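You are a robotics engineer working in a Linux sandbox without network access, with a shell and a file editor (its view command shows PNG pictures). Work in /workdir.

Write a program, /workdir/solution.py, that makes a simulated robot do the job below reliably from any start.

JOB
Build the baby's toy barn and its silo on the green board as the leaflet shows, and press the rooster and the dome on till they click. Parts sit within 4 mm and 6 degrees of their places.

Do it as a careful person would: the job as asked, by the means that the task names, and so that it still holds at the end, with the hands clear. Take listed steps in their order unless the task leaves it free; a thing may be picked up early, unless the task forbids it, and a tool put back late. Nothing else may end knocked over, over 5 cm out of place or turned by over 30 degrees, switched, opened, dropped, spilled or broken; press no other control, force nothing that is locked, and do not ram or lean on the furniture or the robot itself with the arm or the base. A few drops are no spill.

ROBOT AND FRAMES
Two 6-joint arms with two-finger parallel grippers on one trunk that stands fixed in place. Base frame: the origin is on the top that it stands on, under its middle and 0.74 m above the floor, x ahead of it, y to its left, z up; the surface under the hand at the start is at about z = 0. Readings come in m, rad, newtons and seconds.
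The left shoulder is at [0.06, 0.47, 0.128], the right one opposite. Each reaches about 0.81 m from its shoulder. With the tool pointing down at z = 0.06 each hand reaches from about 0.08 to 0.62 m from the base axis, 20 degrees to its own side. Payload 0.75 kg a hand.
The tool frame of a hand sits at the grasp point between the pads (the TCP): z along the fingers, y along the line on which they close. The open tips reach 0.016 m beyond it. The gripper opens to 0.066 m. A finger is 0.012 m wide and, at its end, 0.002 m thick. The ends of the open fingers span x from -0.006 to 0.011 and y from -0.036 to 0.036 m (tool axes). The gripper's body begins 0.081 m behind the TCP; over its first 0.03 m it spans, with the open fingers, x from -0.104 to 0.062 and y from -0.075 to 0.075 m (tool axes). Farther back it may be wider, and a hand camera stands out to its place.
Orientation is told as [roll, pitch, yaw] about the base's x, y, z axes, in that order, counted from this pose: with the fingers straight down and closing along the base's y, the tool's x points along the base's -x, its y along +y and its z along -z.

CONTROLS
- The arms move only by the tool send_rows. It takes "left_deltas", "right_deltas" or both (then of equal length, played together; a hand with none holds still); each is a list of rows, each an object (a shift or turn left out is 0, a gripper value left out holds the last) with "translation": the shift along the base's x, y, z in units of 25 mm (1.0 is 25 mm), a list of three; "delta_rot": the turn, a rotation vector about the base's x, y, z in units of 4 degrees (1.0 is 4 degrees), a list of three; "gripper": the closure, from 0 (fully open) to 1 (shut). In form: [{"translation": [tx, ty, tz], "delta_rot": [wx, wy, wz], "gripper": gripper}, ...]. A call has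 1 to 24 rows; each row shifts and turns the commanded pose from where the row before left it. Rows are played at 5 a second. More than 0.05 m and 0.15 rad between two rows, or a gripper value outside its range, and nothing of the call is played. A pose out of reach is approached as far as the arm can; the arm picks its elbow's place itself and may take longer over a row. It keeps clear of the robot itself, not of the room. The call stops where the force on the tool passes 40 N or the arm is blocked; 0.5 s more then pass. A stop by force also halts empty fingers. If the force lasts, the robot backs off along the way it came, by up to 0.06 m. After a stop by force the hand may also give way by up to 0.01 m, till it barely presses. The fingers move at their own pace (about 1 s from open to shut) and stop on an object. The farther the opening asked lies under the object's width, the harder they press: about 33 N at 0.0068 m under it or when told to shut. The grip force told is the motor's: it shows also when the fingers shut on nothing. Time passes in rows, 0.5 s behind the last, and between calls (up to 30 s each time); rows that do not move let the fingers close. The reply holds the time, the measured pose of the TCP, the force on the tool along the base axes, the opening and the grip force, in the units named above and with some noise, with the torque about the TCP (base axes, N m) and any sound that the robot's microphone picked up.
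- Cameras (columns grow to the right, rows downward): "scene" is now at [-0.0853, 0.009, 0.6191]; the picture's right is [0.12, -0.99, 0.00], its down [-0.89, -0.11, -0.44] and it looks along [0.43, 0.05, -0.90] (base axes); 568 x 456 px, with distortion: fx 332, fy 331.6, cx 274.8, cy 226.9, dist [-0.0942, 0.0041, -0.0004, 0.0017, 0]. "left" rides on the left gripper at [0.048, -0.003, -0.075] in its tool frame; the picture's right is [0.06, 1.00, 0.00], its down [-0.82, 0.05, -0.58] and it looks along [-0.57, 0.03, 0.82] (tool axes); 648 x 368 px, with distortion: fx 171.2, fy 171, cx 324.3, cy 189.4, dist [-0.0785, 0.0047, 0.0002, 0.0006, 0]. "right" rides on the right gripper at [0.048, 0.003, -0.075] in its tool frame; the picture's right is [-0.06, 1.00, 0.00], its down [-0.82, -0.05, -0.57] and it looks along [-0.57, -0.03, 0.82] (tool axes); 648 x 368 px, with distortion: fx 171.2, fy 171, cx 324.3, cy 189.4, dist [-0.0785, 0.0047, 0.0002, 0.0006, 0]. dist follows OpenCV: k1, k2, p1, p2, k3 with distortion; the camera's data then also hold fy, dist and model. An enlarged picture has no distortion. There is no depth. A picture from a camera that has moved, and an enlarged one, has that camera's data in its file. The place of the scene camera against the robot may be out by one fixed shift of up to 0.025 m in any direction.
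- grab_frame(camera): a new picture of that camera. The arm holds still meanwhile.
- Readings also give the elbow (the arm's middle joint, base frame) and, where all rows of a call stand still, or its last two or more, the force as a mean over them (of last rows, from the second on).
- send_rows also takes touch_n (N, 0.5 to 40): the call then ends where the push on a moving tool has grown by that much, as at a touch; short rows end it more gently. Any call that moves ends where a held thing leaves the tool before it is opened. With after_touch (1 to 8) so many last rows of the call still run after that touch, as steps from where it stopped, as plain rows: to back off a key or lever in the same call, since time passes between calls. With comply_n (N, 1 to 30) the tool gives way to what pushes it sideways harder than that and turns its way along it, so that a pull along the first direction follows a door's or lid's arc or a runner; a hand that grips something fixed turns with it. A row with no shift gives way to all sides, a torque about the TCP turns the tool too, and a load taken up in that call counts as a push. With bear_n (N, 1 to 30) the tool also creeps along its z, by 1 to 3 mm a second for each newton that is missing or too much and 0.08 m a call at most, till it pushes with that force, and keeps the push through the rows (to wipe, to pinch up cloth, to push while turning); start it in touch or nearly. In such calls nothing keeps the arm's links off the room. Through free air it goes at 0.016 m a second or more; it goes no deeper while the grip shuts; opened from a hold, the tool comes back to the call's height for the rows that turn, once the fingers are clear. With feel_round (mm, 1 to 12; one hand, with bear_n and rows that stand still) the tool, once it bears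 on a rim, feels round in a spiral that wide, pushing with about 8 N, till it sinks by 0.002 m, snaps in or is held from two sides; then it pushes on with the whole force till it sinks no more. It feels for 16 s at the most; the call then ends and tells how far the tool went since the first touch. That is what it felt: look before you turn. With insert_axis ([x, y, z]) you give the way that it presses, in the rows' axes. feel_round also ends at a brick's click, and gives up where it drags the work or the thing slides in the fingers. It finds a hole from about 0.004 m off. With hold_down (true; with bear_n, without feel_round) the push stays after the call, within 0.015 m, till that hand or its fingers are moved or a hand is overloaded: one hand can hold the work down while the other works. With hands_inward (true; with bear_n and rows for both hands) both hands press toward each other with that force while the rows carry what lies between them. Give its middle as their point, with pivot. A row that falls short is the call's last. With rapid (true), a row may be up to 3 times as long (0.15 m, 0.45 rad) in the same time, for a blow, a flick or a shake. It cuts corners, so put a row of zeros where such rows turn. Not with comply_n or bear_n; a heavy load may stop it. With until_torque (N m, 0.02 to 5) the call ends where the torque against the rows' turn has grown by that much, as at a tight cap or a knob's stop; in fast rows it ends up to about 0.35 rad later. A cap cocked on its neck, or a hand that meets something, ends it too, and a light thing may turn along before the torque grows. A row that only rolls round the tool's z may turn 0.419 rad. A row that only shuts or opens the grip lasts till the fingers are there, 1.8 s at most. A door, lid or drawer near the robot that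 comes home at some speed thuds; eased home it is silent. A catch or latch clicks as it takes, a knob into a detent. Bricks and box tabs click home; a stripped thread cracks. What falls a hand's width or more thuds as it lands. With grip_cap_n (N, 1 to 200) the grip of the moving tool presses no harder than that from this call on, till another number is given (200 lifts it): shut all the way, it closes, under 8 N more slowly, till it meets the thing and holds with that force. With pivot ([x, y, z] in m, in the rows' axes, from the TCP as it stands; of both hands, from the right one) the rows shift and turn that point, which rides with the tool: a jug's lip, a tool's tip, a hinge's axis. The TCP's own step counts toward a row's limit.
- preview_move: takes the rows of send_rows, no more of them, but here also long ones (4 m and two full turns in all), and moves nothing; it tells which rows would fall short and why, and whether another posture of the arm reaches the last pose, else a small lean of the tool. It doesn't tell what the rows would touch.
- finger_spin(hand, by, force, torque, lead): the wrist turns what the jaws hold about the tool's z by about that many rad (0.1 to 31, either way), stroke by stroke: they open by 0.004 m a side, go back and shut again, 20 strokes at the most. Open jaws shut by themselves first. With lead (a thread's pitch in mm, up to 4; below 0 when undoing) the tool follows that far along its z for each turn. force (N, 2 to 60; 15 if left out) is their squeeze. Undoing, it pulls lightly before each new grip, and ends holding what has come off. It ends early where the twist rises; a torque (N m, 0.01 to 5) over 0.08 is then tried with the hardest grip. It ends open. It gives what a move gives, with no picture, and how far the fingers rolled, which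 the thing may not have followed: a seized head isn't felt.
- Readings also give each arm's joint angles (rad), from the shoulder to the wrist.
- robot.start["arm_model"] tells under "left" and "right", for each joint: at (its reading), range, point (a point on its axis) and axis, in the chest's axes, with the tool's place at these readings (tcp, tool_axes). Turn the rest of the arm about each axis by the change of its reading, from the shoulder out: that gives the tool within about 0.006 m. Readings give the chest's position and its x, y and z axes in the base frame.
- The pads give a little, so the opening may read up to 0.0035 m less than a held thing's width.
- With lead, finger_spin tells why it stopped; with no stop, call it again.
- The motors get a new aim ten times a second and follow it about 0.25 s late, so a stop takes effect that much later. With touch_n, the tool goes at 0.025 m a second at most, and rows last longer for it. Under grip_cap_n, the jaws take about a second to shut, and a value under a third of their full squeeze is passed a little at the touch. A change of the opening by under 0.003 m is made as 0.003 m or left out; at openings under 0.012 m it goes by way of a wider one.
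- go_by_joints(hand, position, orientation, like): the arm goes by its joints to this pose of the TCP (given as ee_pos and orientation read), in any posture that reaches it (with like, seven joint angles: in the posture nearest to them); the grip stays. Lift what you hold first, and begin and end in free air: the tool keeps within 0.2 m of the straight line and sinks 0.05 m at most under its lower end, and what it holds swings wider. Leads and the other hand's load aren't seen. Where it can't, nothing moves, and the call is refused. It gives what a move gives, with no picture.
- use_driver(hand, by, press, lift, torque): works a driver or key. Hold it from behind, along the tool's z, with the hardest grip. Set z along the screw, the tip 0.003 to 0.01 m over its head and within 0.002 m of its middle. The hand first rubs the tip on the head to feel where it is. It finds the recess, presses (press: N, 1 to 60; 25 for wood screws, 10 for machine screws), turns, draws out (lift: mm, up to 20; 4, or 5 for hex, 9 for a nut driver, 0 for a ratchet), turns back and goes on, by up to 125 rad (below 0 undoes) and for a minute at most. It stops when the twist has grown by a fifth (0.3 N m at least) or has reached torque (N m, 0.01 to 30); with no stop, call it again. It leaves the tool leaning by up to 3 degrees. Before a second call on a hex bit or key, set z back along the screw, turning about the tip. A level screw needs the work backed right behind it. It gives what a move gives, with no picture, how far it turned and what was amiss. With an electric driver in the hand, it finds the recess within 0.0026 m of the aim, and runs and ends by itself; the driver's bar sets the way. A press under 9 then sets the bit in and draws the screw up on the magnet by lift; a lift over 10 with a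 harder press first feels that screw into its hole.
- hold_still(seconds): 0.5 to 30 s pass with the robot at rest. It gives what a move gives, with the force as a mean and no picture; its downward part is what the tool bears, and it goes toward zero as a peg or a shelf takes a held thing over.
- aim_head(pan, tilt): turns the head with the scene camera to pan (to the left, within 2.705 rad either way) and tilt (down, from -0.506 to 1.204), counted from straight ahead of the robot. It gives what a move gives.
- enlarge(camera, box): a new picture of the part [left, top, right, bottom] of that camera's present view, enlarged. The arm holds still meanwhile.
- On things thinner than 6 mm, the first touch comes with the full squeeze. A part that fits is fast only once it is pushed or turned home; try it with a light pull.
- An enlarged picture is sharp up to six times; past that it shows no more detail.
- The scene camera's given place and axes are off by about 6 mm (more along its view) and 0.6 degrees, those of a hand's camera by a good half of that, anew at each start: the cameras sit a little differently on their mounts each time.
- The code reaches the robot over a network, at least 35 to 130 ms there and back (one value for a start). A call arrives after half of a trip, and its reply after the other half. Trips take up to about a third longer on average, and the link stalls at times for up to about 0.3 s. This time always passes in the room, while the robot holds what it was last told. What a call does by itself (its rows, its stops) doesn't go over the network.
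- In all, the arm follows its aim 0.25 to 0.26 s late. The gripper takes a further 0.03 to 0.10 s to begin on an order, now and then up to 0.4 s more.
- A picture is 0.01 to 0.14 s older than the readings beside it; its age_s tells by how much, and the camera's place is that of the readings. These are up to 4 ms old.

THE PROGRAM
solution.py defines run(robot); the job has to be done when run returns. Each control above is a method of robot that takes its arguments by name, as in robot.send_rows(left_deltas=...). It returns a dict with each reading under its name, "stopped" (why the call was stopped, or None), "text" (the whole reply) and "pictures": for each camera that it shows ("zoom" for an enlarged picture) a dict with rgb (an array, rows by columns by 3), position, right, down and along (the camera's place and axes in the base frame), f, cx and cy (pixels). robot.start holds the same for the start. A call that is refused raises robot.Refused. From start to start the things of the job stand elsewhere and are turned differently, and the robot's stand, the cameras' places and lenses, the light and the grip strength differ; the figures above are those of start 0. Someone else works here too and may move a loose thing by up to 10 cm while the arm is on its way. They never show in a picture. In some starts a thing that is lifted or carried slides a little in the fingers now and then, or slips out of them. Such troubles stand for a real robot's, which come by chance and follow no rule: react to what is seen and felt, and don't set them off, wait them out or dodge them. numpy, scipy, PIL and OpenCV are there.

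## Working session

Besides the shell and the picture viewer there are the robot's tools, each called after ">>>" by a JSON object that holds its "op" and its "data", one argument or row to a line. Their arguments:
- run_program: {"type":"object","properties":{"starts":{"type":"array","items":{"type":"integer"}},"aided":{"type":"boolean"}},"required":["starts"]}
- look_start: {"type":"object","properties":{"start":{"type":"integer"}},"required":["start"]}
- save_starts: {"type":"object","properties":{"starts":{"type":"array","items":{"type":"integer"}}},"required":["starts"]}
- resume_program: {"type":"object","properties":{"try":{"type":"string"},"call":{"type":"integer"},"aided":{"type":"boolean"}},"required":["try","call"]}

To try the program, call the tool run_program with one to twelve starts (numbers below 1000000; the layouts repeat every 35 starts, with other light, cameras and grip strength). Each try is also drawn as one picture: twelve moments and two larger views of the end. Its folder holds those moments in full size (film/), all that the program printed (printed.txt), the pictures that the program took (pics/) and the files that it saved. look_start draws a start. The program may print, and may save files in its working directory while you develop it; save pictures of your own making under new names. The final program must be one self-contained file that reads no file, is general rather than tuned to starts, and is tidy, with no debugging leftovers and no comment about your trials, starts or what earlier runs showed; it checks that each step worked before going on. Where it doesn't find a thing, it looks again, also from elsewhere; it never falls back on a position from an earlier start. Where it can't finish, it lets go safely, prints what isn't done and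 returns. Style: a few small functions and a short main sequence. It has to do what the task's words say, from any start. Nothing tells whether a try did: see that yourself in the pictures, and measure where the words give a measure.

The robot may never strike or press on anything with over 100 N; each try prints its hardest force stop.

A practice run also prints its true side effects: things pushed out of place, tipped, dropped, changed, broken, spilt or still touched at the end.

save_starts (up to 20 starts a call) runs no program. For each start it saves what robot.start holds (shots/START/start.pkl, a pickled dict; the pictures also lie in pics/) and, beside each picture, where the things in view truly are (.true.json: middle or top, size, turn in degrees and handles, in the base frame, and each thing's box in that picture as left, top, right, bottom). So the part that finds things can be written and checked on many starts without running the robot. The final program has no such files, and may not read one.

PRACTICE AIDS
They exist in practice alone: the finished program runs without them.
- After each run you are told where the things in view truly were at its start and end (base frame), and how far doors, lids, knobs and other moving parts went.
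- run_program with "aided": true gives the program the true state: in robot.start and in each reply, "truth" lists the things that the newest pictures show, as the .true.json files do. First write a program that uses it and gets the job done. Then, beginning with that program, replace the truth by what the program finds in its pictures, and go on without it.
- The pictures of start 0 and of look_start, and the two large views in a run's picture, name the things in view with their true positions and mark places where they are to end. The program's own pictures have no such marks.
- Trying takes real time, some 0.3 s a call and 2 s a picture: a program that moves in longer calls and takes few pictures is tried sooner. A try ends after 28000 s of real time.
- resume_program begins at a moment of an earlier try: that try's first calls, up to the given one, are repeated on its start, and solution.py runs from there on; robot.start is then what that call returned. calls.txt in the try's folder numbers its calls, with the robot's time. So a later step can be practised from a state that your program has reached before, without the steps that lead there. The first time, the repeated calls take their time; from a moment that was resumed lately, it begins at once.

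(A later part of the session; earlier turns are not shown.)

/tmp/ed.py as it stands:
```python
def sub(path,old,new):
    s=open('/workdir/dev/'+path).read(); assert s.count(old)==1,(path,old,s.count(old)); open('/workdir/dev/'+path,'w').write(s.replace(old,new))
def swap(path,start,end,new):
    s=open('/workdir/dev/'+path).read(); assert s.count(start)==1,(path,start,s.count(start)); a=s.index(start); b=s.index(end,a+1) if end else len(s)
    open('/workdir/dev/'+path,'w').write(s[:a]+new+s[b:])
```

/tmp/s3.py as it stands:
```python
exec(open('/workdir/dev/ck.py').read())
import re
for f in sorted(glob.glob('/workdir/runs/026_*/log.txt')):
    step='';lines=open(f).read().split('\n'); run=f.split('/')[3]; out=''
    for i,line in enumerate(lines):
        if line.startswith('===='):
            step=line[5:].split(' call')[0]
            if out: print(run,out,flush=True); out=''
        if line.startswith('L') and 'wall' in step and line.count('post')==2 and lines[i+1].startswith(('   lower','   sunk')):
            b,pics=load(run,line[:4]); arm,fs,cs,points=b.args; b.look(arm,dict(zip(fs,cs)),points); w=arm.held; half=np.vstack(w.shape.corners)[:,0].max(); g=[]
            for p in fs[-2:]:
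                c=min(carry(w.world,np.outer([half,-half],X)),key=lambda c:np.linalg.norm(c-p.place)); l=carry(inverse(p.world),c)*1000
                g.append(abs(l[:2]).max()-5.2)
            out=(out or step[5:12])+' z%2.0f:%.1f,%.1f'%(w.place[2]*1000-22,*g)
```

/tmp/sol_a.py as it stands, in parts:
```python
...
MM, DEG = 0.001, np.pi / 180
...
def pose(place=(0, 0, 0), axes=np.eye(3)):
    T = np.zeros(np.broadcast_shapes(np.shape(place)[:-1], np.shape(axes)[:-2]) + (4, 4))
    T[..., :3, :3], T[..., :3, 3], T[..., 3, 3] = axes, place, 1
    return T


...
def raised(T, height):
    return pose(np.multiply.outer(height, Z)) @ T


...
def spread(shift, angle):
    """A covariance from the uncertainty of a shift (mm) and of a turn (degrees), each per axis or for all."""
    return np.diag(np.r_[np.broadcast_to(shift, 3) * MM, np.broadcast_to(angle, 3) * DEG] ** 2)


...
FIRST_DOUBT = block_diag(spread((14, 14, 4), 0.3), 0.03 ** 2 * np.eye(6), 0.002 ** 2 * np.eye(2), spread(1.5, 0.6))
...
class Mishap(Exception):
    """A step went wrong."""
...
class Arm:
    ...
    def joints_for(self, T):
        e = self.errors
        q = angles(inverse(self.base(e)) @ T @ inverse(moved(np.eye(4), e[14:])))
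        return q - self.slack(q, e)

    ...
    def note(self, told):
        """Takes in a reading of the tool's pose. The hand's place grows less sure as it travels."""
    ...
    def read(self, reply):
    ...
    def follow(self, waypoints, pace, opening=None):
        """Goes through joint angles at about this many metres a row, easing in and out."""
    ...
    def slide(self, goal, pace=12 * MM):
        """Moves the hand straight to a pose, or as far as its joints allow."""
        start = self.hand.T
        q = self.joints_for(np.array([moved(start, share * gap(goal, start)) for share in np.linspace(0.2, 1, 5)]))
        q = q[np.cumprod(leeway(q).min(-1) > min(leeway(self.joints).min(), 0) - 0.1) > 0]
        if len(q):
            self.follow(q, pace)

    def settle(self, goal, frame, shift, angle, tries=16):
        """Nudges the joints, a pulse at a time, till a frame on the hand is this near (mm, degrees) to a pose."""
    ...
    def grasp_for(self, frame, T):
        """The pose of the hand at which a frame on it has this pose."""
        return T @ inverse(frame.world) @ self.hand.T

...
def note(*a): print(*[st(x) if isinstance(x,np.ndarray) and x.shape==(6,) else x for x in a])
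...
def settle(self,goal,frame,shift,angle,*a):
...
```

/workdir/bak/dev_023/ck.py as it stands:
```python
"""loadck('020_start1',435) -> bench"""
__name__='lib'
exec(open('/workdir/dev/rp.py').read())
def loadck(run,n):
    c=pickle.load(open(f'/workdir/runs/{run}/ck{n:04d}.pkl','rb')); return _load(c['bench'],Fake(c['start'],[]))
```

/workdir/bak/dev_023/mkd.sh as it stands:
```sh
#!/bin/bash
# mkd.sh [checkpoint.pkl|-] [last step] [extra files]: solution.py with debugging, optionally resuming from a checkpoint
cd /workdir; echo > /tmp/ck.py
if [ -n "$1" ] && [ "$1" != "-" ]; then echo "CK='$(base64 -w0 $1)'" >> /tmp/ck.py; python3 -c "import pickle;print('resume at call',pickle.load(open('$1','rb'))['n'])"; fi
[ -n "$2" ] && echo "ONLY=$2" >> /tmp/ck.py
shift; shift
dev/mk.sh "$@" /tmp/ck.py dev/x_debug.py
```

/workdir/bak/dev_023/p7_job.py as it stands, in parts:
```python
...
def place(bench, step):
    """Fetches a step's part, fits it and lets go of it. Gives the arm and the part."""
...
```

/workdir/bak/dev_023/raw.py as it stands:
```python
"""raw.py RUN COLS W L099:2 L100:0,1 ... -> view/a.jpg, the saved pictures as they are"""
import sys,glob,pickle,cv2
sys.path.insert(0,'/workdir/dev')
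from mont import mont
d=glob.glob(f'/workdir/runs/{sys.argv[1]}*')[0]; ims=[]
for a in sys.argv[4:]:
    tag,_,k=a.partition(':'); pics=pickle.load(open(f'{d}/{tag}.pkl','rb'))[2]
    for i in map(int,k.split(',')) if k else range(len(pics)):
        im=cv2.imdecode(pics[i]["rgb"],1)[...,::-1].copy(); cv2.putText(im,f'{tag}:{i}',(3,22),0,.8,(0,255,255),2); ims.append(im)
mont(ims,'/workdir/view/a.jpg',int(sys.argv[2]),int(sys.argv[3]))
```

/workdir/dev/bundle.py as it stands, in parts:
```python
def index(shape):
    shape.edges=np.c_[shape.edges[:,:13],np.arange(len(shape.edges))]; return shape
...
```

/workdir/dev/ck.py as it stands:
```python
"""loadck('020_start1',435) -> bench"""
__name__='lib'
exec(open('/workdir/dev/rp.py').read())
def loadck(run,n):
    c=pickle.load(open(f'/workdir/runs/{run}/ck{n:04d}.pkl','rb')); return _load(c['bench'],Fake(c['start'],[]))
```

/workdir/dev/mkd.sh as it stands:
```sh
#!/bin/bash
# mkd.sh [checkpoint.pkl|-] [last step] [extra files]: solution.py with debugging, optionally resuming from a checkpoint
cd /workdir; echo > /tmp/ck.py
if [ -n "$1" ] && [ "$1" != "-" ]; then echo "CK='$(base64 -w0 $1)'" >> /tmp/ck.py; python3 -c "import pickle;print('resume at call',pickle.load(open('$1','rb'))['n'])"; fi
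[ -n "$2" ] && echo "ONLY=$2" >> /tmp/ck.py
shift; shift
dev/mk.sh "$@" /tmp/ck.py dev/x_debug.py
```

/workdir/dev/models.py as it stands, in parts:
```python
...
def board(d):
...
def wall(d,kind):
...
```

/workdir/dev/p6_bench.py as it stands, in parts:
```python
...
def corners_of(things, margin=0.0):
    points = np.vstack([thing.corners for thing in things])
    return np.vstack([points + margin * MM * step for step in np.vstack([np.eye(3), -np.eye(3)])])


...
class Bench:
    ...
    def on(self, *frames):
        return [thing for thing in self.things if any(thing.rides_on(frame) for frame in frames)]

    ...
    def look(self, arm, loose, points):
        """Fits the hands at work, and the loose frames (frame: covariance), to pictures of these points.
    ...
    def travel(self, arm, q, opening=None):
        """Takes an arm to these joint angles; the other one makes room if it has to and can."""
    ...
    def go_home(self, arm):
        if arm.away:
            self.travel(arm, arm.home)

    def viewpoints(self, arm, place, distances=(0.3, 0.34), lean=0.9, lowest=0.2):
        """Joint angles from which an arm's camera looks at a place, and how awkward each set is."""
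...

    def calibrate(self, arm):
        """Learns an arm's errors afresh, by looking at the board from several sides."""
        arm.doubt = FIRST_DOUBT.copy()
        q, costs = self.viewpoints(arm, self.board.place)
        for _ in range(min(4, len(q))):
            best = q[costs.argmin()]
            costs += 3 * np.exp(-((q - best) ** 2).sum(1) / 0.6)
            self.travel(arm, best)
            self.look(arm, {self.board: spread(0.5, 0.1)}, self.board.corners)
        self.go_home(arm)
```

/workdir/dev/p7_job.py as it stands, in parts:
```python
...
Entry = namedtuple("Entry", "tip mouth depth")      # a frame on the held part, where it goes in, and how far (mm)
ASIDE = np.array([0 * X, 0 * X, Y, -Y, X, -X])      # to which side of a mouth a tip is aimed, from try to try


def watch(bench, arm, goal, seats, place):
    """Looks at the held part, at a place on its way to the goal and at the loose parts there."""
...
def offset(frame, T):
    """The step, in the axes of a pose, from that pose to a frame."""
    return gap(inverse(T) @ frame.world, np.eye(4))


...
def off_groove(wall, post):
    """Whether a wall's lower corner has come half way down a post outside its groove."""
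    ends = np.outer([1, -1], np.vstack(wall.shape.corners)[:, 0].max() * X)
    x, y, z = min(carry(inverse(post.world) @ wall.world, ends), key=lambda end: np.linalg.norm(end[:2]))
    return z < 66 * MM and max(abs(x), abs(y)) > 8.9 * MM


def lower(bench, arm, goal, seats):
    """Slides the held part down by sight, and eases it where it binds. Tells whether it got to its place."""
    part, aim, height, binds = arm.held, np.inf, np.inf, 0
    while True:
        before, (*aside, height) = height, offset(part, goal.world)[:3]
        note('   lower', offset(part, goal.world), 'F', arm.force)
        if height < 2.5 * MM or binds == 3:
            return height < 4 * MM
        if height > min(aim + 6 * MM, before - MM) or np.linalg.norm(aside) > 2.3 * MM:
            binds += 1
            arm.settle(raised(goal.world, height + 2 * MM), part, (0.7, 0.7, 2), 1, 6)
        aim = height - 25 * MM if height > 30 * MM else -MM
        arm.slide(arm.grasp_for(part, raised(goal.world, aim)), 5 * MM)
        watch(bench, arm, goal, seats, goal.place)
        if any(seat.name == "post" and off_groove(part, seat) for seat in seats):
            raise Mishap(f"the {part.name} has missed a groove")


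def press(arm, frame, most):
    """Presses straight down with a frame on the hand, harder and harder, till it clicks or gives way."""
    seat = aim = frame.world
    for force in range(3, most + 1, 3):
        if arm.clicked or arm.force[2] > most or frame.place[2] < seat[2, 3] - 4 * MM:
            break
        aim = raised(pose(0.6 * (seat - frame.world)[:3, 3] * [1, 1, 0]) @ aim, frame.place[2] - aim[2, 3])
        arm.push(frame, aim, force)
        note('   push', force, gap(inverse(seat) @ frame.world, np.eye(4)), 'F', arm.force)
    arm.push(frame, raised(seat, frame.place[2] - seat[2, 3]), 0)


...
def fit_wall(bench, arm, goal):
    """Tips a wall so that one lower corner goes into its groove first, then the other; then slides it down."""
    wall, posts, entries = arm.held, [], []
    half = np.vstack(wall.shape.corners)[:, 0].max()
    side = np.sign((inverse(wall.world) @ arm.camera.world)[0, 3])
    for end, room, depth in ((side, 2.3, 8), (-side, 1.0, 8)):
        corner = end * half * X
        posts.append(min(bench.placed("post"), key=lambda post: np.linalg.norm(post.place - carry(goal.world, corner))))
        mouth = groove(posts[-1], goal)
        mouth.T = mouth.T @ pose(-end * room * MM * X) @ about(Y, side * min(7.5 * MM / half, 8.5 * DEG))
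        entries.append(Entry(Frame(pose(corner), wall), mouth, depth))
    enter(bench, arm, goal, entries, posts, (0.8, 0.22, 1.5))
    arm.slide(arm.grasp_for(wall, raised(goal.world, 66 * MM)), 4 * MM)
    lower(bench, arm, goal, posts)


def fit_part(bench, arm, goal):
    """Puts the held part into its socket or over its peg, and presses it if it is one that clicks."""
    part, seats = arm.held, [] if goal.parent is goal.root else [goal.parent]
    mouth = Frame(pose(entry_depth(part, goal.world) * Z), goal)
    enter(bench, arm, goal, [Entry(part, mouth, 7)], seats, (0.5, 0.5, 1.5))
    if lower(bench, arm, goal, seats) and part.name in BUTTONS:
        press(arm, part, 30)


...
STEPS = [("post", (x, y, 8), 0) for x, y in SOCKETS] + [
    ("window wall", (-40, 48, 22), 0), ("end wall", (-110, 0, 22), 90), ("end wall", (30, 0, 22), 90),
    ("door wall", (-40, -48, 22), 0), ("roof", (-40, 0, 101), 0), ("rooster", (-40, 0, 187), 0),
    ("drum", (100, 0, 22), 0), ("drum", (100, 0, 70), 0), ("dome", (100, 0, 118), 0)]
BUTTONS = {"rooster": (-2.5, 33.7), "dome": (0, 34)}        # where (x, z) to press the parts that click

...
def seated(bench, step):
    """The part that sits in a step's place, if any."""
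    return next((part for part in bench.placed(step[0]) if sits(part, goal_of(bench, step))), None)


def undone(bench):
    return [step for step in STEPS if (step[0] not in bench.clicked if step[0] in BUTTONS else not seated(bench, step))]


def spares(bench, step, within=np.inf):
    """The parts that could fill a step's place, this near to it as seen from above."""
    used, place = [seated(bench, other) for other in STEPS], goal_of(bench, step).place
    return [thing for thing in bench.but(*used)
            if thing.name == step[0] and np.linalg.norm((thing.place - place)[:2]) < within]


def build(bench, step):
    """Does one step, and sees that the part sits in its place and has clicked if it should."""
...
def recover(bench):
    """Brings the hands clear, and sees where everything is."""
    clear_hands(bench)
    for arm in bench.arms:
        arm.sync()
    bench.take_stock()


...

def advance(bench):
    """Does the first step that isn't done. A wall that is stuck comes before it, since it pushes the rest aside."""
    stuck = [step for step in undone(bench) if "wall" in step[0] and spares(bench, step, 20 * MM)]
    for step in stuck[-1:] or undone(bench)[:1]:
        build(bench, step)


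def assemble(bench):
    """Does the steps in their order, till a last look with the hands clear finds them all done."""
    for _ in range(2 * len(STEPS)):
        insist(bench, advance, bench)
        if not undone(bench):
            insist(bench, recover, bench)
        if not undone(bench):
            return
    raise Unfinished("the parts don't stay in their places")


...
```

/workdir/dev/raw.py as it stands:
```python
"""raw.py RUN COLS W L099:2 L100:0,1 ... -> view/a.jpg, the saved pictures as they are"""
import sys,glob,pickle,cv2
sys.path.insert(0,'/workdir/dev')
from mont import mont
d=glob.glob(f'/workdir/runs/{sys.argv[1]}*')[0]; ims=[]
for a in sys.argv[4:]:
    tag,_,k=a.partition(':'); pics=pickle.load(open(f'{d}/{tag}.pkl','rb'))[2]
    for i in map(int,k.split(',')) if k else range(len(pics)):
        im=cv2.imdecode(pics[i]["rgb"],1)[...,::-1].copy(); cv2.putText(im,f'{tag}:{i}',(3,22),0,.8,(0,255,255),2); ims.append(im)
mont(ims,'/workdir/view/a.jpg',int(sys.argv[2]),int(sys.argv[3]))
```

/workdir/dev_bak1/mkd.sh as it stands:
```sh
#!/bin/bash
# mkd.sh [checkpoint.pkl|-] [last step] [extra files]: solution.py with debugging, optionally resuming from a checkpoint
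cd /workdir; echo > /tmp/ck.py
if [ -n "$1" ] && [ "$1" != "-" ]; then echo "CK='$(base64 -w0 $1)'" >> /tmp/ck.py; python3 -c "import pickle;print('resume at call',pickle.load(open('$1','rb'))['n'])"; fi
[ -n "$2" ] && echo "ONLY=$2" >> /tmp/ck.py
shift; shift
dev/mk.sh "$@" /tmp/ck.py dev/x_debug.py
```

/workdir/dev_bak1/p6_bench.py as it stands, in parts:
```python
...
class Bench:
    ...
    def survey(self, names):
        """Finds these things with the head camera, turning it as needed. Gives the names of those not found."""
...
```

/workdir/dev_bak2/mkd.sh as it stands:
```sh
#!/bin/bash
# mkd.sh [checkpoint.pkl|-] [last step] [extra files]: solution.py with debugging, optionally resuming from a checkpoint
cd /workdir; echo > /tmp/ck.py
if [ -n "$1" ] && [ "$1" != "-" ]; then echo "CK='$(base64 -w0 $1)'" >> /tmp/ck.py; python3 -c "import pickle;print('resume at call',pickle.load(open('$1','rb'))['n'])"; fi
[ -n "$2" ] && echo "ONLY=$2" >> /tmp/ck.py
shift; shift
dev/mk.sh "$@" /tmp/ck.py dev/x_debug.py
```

```bash
cd /workdir; grep -E "====|Mishap|LEG|HAND|PLACED|^S|lower|sunk" runs/027_start68/log.txt | cut -c1-130
```

```text
==== RECOVER call 526 t0
S001 c542 post True [156.7 -51.8   7.2] yaw -67.2 up 1.00 pics 1 None
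S002 c543 end wall True [172.8 -95.3  20.6] yaw -67.9 up 1.00 pics 1 None
S003 c544 end wall True [301.9 -40.1  23.2] yaw -66.5 up 1.00 pics 1 None
==== STEP 8 door wall call 546 t662
LEG door wall right cost 0.0 spot False axis [ 0.  0. -1.] [ 2.5  0.  73. ]
   sunk [ 2.7  0.6 -6.2 -0.5 -1.  -0.3] F [-2.4 -2.7  3.5]
   sunk [  6.1   0.7 -11.1  -0.2  -4.4   0.3] F [-3.6 -4.9  2.3]
   sunk [ 5.1  2.5 -9.5 -0.1 -3.8 -0.4] F [-2.6 -2.9  1.8]
   sunk [-1.3 -0.7 -9.2 -0.4  1.   0.2] F [-0.3 -1.4  0.6]
   lower [-0.6 -0.6 67.2 -0.  -0.1 -0.2] F [-4.7 -6.  -2.7]
   lower [ 1.6  0.5 45.1  0.1 -0.7  0.1] F [-0.1  0.6  3.2]
   lower [ 1.3  0.3 19.6 -0.3  0.1  0.2] F [0.5 0.6 1.9]
   lower [ 0.8  0.4  0.2  0.   0.  -0. ] F [ 0.8 -0.4  2.3]
PLACED door wall [ 0.5  0.2 -0.4  0.  -0.1 -0. ]
==== STEP 6 end wall call 647 t788
LEG end wall right cost 0.3 spot False axis [ 0.  0. -1.] [-2.5  0.  73. ]
   sunk [  1.1   0.7 -10.3   0.2   1.5   0.1] F [-1.4 -3.3 -1. ]
   sunk [ 0.4  1.5 -6.4  0.7  0.2 -0.2] F [-1.  -1.1  2.3]
   lower [-0.1 -0.2 64.7 -0.1  0.1 -0. ] F [1.  6.3 1. ]
   lower [ 2.   0.7 42.9  0.3 -1.1  0. ] F [-0.7 -0.2  4.3]
   lower [ 1.6  0.  20.3 -0.4 -0.9  0.3] F [-1.  -0.4  4.2]
   lower [ 0.4 -1.6  7.9 -0.6 -0.3  0.1] F [-1.7 -3.9 15.5]
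   lower [ 1.1 -0.9  5.3 -0.6  0.2 -0.5] F [-3.  -5.3 18.7]
   lower [ 1.1 -1.3  3.9 -0.1  1.3  0.4] F [-3.7  1.4 20.7]
   lower [ 1.2 -1.1  3.  -0.9  1.4  0.6] F [-1.5  5.1 10.2]
   lower [ 1.4 -0.9  2.7 -1.   0.8  0.6] F [-2.2  6.2 11.2]
PLACED end wall [ 2.3 -0.6  2.7 -1.   1.3  0.5]
Mishap: the end wall is not home yet
==== RECOVER call 755 t940
S041 c769 end wall True [301.9 -43.7  22.2] yaw 113.7 up 1.00 pics 1 None
S042 c770 post True [285.8  -1.    7.8] yaw 113.5 up 1.00 pics 1 None
S043 c771 post True [324.1 -89.4   8.9] yaw -66.7 up 1.00 pics 1 None
S044 c772 window wall True [219.1 -28.4  20.2] yaw -157.2 up 1.00 pics 1 None
S045 c773 door wall True [ 261.9 -119.8   20.6] yaw 24.7 up 1.00 pics 1 None
==== STEP 8 door wall call 775 t964
LEG door wall right cost 0.0 spot False axis [ 0.  0. -1.] [-2.5  0.  73. ]
   sunk [ 0.8  0.4 -5.1  0.6 -1.1  0.2] F [-1.9 -1.8  0.6]
   sunk [  8.2   0.2 -13.3   0.7  -7.2   0.5] F [ 0.7 -3.7  5.4]
   sunk [ 1.8  0.4 -5.7  1.6 -2.6  0.2] F [-1.2 -1.3 -0.6]
   sunk [  5.7  -1.2 -11.    0.1  -4.9   1.3] F [ 0.2 -4.1  4.6]
   lower [-0.6  2.2 63.9  0.6 -0.3  0.1] F [3.5 4.  0.5]
   lower [ 1.7  2.4 42.7  0.3 -1.1  0.5] F [ 1.6 -0.3  3.9]
   lower [-0.5  1.9 19.7  0.2 -0.3  0.3] F [ 1.7 -1.5  4.3]
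   lower [-0.1  1.2  1.4 -0.1 -0.7  0.4] F [ 2.4 -1.4  3.9]
PLACED door wall [-0.2  1.1 -0.7 -3.3  0.2  0.4]
==== STEP 6 end wall call 901 t1114
LEG end wall right cost 0.0 spot False axis [ 0.  0. -1.] [ 2.5  0.  73. ]
Mishap: the end wall is not where it was
==== RECOVER call 905 t1124
S069 c918 end wall True [181.8 -98.6  24.7] yaw 122.8 up 1.00 pics 1 None
==== STEP 6 end wall call 920 t1139
LEG end wall right cost 2.2 spot False axis [ 0.4  0.  -0.9] [ 1.1  0.  73.8]
   sunk [-0.9  0.4 -5.4  1.4  0.6  0.2] F [-0.4 -1.2  1.2]
   sunk [-0.5  0.6 -6.2  0.9  0.6 -0. ] F [-2.5 -2.1 -0.6]
   lower [ 0.3  1.1 67.  -0.1 -0.2  0. ] F [-2.1 -5.1 -2. ]
   lower [ 0.2 -0.9 43.  -0.2 -0.4  0.1] F [0.5 0.  2.7]
   lower [-0.3 -0.3 19.7 -0.1  0.1 -0. ] F [0.6 0.2 2.9]
   lower [-0.4 -1.1 -1.7 -0.   0.5 -0.3] F [0.4 1.  3.6]
PLACED end wall [-0.3 -1.  -2.6  0.1  0.1 -0.3]
==== STEP 9 roof call 985 t1216
Stopped: enough
```

```bash
cd /workdir; sed -i 's#runs/026_\*#runs/027_*#' /tmp/s3.py; python3 /tmp/s3.py; grep -n "^L0[23]" runs/027_start68/log.txt | sed -n '8,20p' | cut -c1-20 | tr '\n' ' '; python3 dev/raw.py 027_start68 3 600 L035:0 L035:1 L035:2 L040:0 L040:1 L040:2
```

```text
027_start68 8 door  z82:5.0,12.9 z79:8.5,7.6 z80:7.6,-1.7 z63:5.9,0.3 z45:2.5,0.1 z20:2.1,0.1 z 1:1.5,0.2
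027_start68 6 end w z82:2.8,-1.0 z74:2.9,0.8 z44:0.0,2.9 z21:2.0,0.3 z 8:-0.7,3.0 z 7:-0.8,2.5 z 5:-0.7,2.8 z 5:-0.6,2.1 z 4:-0.7,2.2
027_start68 8 door  z88:2.2,10.4 z74:-1.1,8.0 z90:1.3,8.2 z74:1.9,5.7 z45:0.9,3.0 z22:0.4,1.3 z 4:-0.2,1.8
027_start68 6 end w z85:2.0,0.2 z70:5.1,0.2 z44:0.9,0.9 z20:-0.2,1.5 z-1:0.2,1.1
70:L027 c675 t836 r  74:L028 c680 t844 r  77:L029 c684 t850 r  81:L030 c694 t861 r  85:L031 c704 t873 r  88:L032 c708 t880 r  91:L033 c713 t890 r  93:L034 c717 t896 r  95:L035 c721 t902 r  98:L036 c726 t909 r  101:L037 c736 t919 r 103:L038 c740 t923 r 106:L039 c750 t933 r 
```

View /workdir/view/a.jpg

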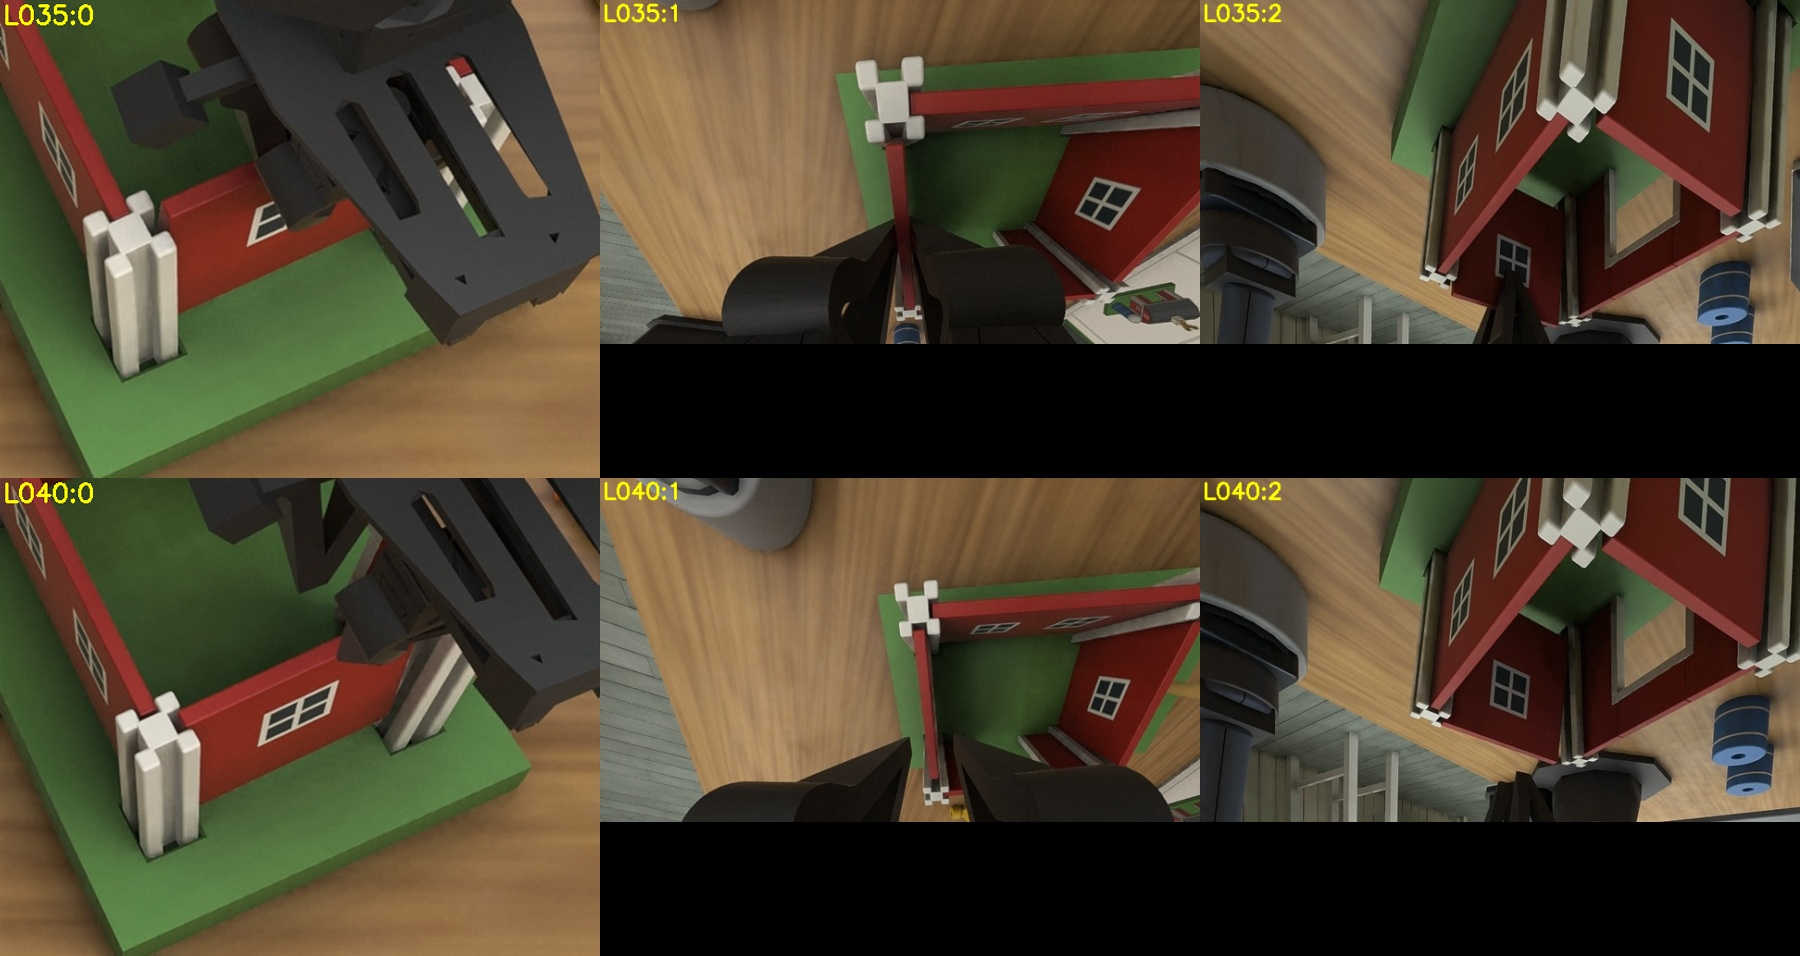

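```bash
cd /workdir; cat > /tmp/e4.py <<'E'
exec(open('/tmp/ed.py').read())
swap('p7_job.py','def lower(bench, arm, goal, seats):','def press(','''def lower(bench, arm, goal, seats, patience):
    """Slides the held part down by sight, and eases it so many times where it binds. Tells if it got to its place."""
    part, aim, height = arm.held, np.inf, np.inf
    while True:
        before, (*aside, height) = height, offset(part, goal.world)[:3]
        note('   lower', offset(part, goal.world), 'F', arm.force)
        binds = height > min(aim + 6 * MM, before - MM)
        if height < 2.5 * MM or binds and not patience:
            return height < 4 * MM
        if binds or np.linalg.norm(aside) > 2.3 * MM:
            arm.settle(raised(goal.world, height + 2 * MM), part, (0.7, 0.7, 2), 1, 6)
        aim, patience = height - 25 * MM if height > 30 * MM else -MM, patience - binds
        arm.slide(arm.grasp_for(part, raised(goal.world, aim)), 5 * MM)
        watch(bench, arm, goal, seats, goal.place)
        if any(seat.name == "post" and off_groove(part, seat) for seat in seats):
            note('   off groove')
            return False


''')
sub('p7_job.py','''    arm.slide(arm.grasp_for(wall, raised(goal.world, 66 * MM)), 4 * MM)
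    lower(bench, arm, goal, posts)
''','''    for height in (66, 38, 26, 38):
        stirred = arm.grasp_for(wall, goal.world @ pose((STIR + height * Z) * MM))
        arm.slide(stirred[0], 4 * MM)
        arm.follow(arm.joints_for(stirred), 1.5 * MM)
        if lower(bench, arm, goal, posts, 0):
            return
    if any(off_groove(wall, post) for post in posts):
        raise Mishap(f"the {wall.name} has missed a groove")
''')
sub('p7_job.py','''    """Tips a wall so that one lower corner goes into its groove first, then the other; then slides it down."""
''','''    """Tips a wall so that one lower corner goes into its groove first, then the other; then slides it down.

    On the way the wall is stirred a little, so that an end which has come down beside its groove finds it.
    """
''')
sub('p7_job.py',"if lower(bench, arm, goal, seats) and part.name in BUTTONS:","if lower(bench, arm, goal, seats, 3) and part.name in BUTTONS:")
sub('p7_job.py','''# to which side of a mouth a tip is aimed, from try to try
''','''# to which side of a mouth a tip is aimed, from try to try
STIR = np.array([(0, 0, 0), (1, 1, 0), (1, -1, 0), (-1, -1, 0), (-1, 1, 0), (0, 0, 0)]) * [1.5, 2, 0]
''')
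swap('p6_bench.py','    def calibrate(self, arm):',None,'''    def survey(self, arm, count):
        """Measures the board, the parts on it and an arm's errors, by that arm's camera from so many sides."""
        loose = {self.board: spread((1, 1, 0.5), 0.2)}
        loose.update({part: spread(1.5, 1.5) for part in self.on(self.board) if part is not self.board})
        q, costs = self.viewpoints(arm, self.board.place)
        for _ in range(min(count, len(q))):
            best = q[costs.argmin()]
            costs += 3 * np.exp(-((q - best) ** 2).sum(1) / 0.6)
            self.travel(arm, best)
            self.look(arm, loose, corners_of(loose))
        self.go_home(arm)

    def calibrate(self, arm):
        """Learns an arm's errors afresh."""
        arm.doubt = FIRST_DOUBT.copy()
        self.survey(arm, 4)
''')
sub('p6_bench.py',"loose = {self.board: spread((1, 1, 0.5), 0.2)}","loose = {self.board: spread(0.5, 0.1)}")
swap('p7_job.py','def advance(bench):','def assemble','''def stuck(bench):
    """The steps that aren't done, though a part is at their place."""
    return [step for step in undone(bench) if spares(bench, step, 20 * MM)]


def advance(bench):
    """Does the first step that isn't done. A wall that is stuck comes before it, since it pushes the rest aside."""
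    if stuck(bench):
        recover(bench)
        for arm in bench.arms:
            bench.survey(arm, 2)
    for step in [step for step in stuck(bench) if "wall" in step[0]][-1:] or undone(bench)[:1]:
        build(bench, step)


''')
sub('p7_job.py','''def undone(bench):
    return [step for step in STEPS if (step[0] not in bench.clicked if step[0] in BUTTONS else not seated(bench, step))]
''','''def undone(bench):
    """The steps that are still to do. What is under the roof was checked before that went on."""
    steps = STEPS[ROOF:] if seated(bench, STEPS[ROOF]) else STEPS
    return [step for step in steps if not (step[0] in bench.clicked if step[0] in BUTTONS else seated(bench, step))]
''')
sub('p7_job.py','''BUTTONS = {''','''ROOF = [step[0] for step in STEPS].index("roof")
BUTTONS = {''')
E
python3 /tmp/e4.py; grep -n "def stuck" -A20 dev/p7_job.py; python3 - <<'E'
exec(open('/workdir/dev/ck.py').read())
print([ (n,t) for n,t in enumerate(STEPS)][:2])
E
```

```text
457:def stuck(bench):
458-    """The steps that aren't done, though a part is at their place."""
459-    return [step for step in undone(bench) if spares(bench, step, 20 * MM)]
460-
461-
462-def advance(bench):
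463-    """Does the first step that isn't done. A wall that is stuck comes before it, since it pushes the rest aside."""
464-    if stuck(bench):
465-        recover(bench)
466-        for arm in bench.arms:
467-            bench.survey(arm, 2)
468-    for step in [step for step in stuck(bench) if "wall" in step[0]][-1:] or undone(bench)[:1]:
469-        build(bench, step)
470-
471-
472-def assemble(bench):
473-    """Does the steps in their order, till a last look with the hands clear finds them all done."""
474-    for _ in range(2 * len(STEPS)):
475-        insist(bench, advance, bench)
476-        if not undone(bench):
477-            insist(bench, recover, bench)
[(0, ('post', (-110, 48, 8), 0)), (1, ('post', (-110, -48, 8), 0))]
```

```bash
cd /workdir; dev/mkd.sh - 99
```

```text
2082 solution.py
```

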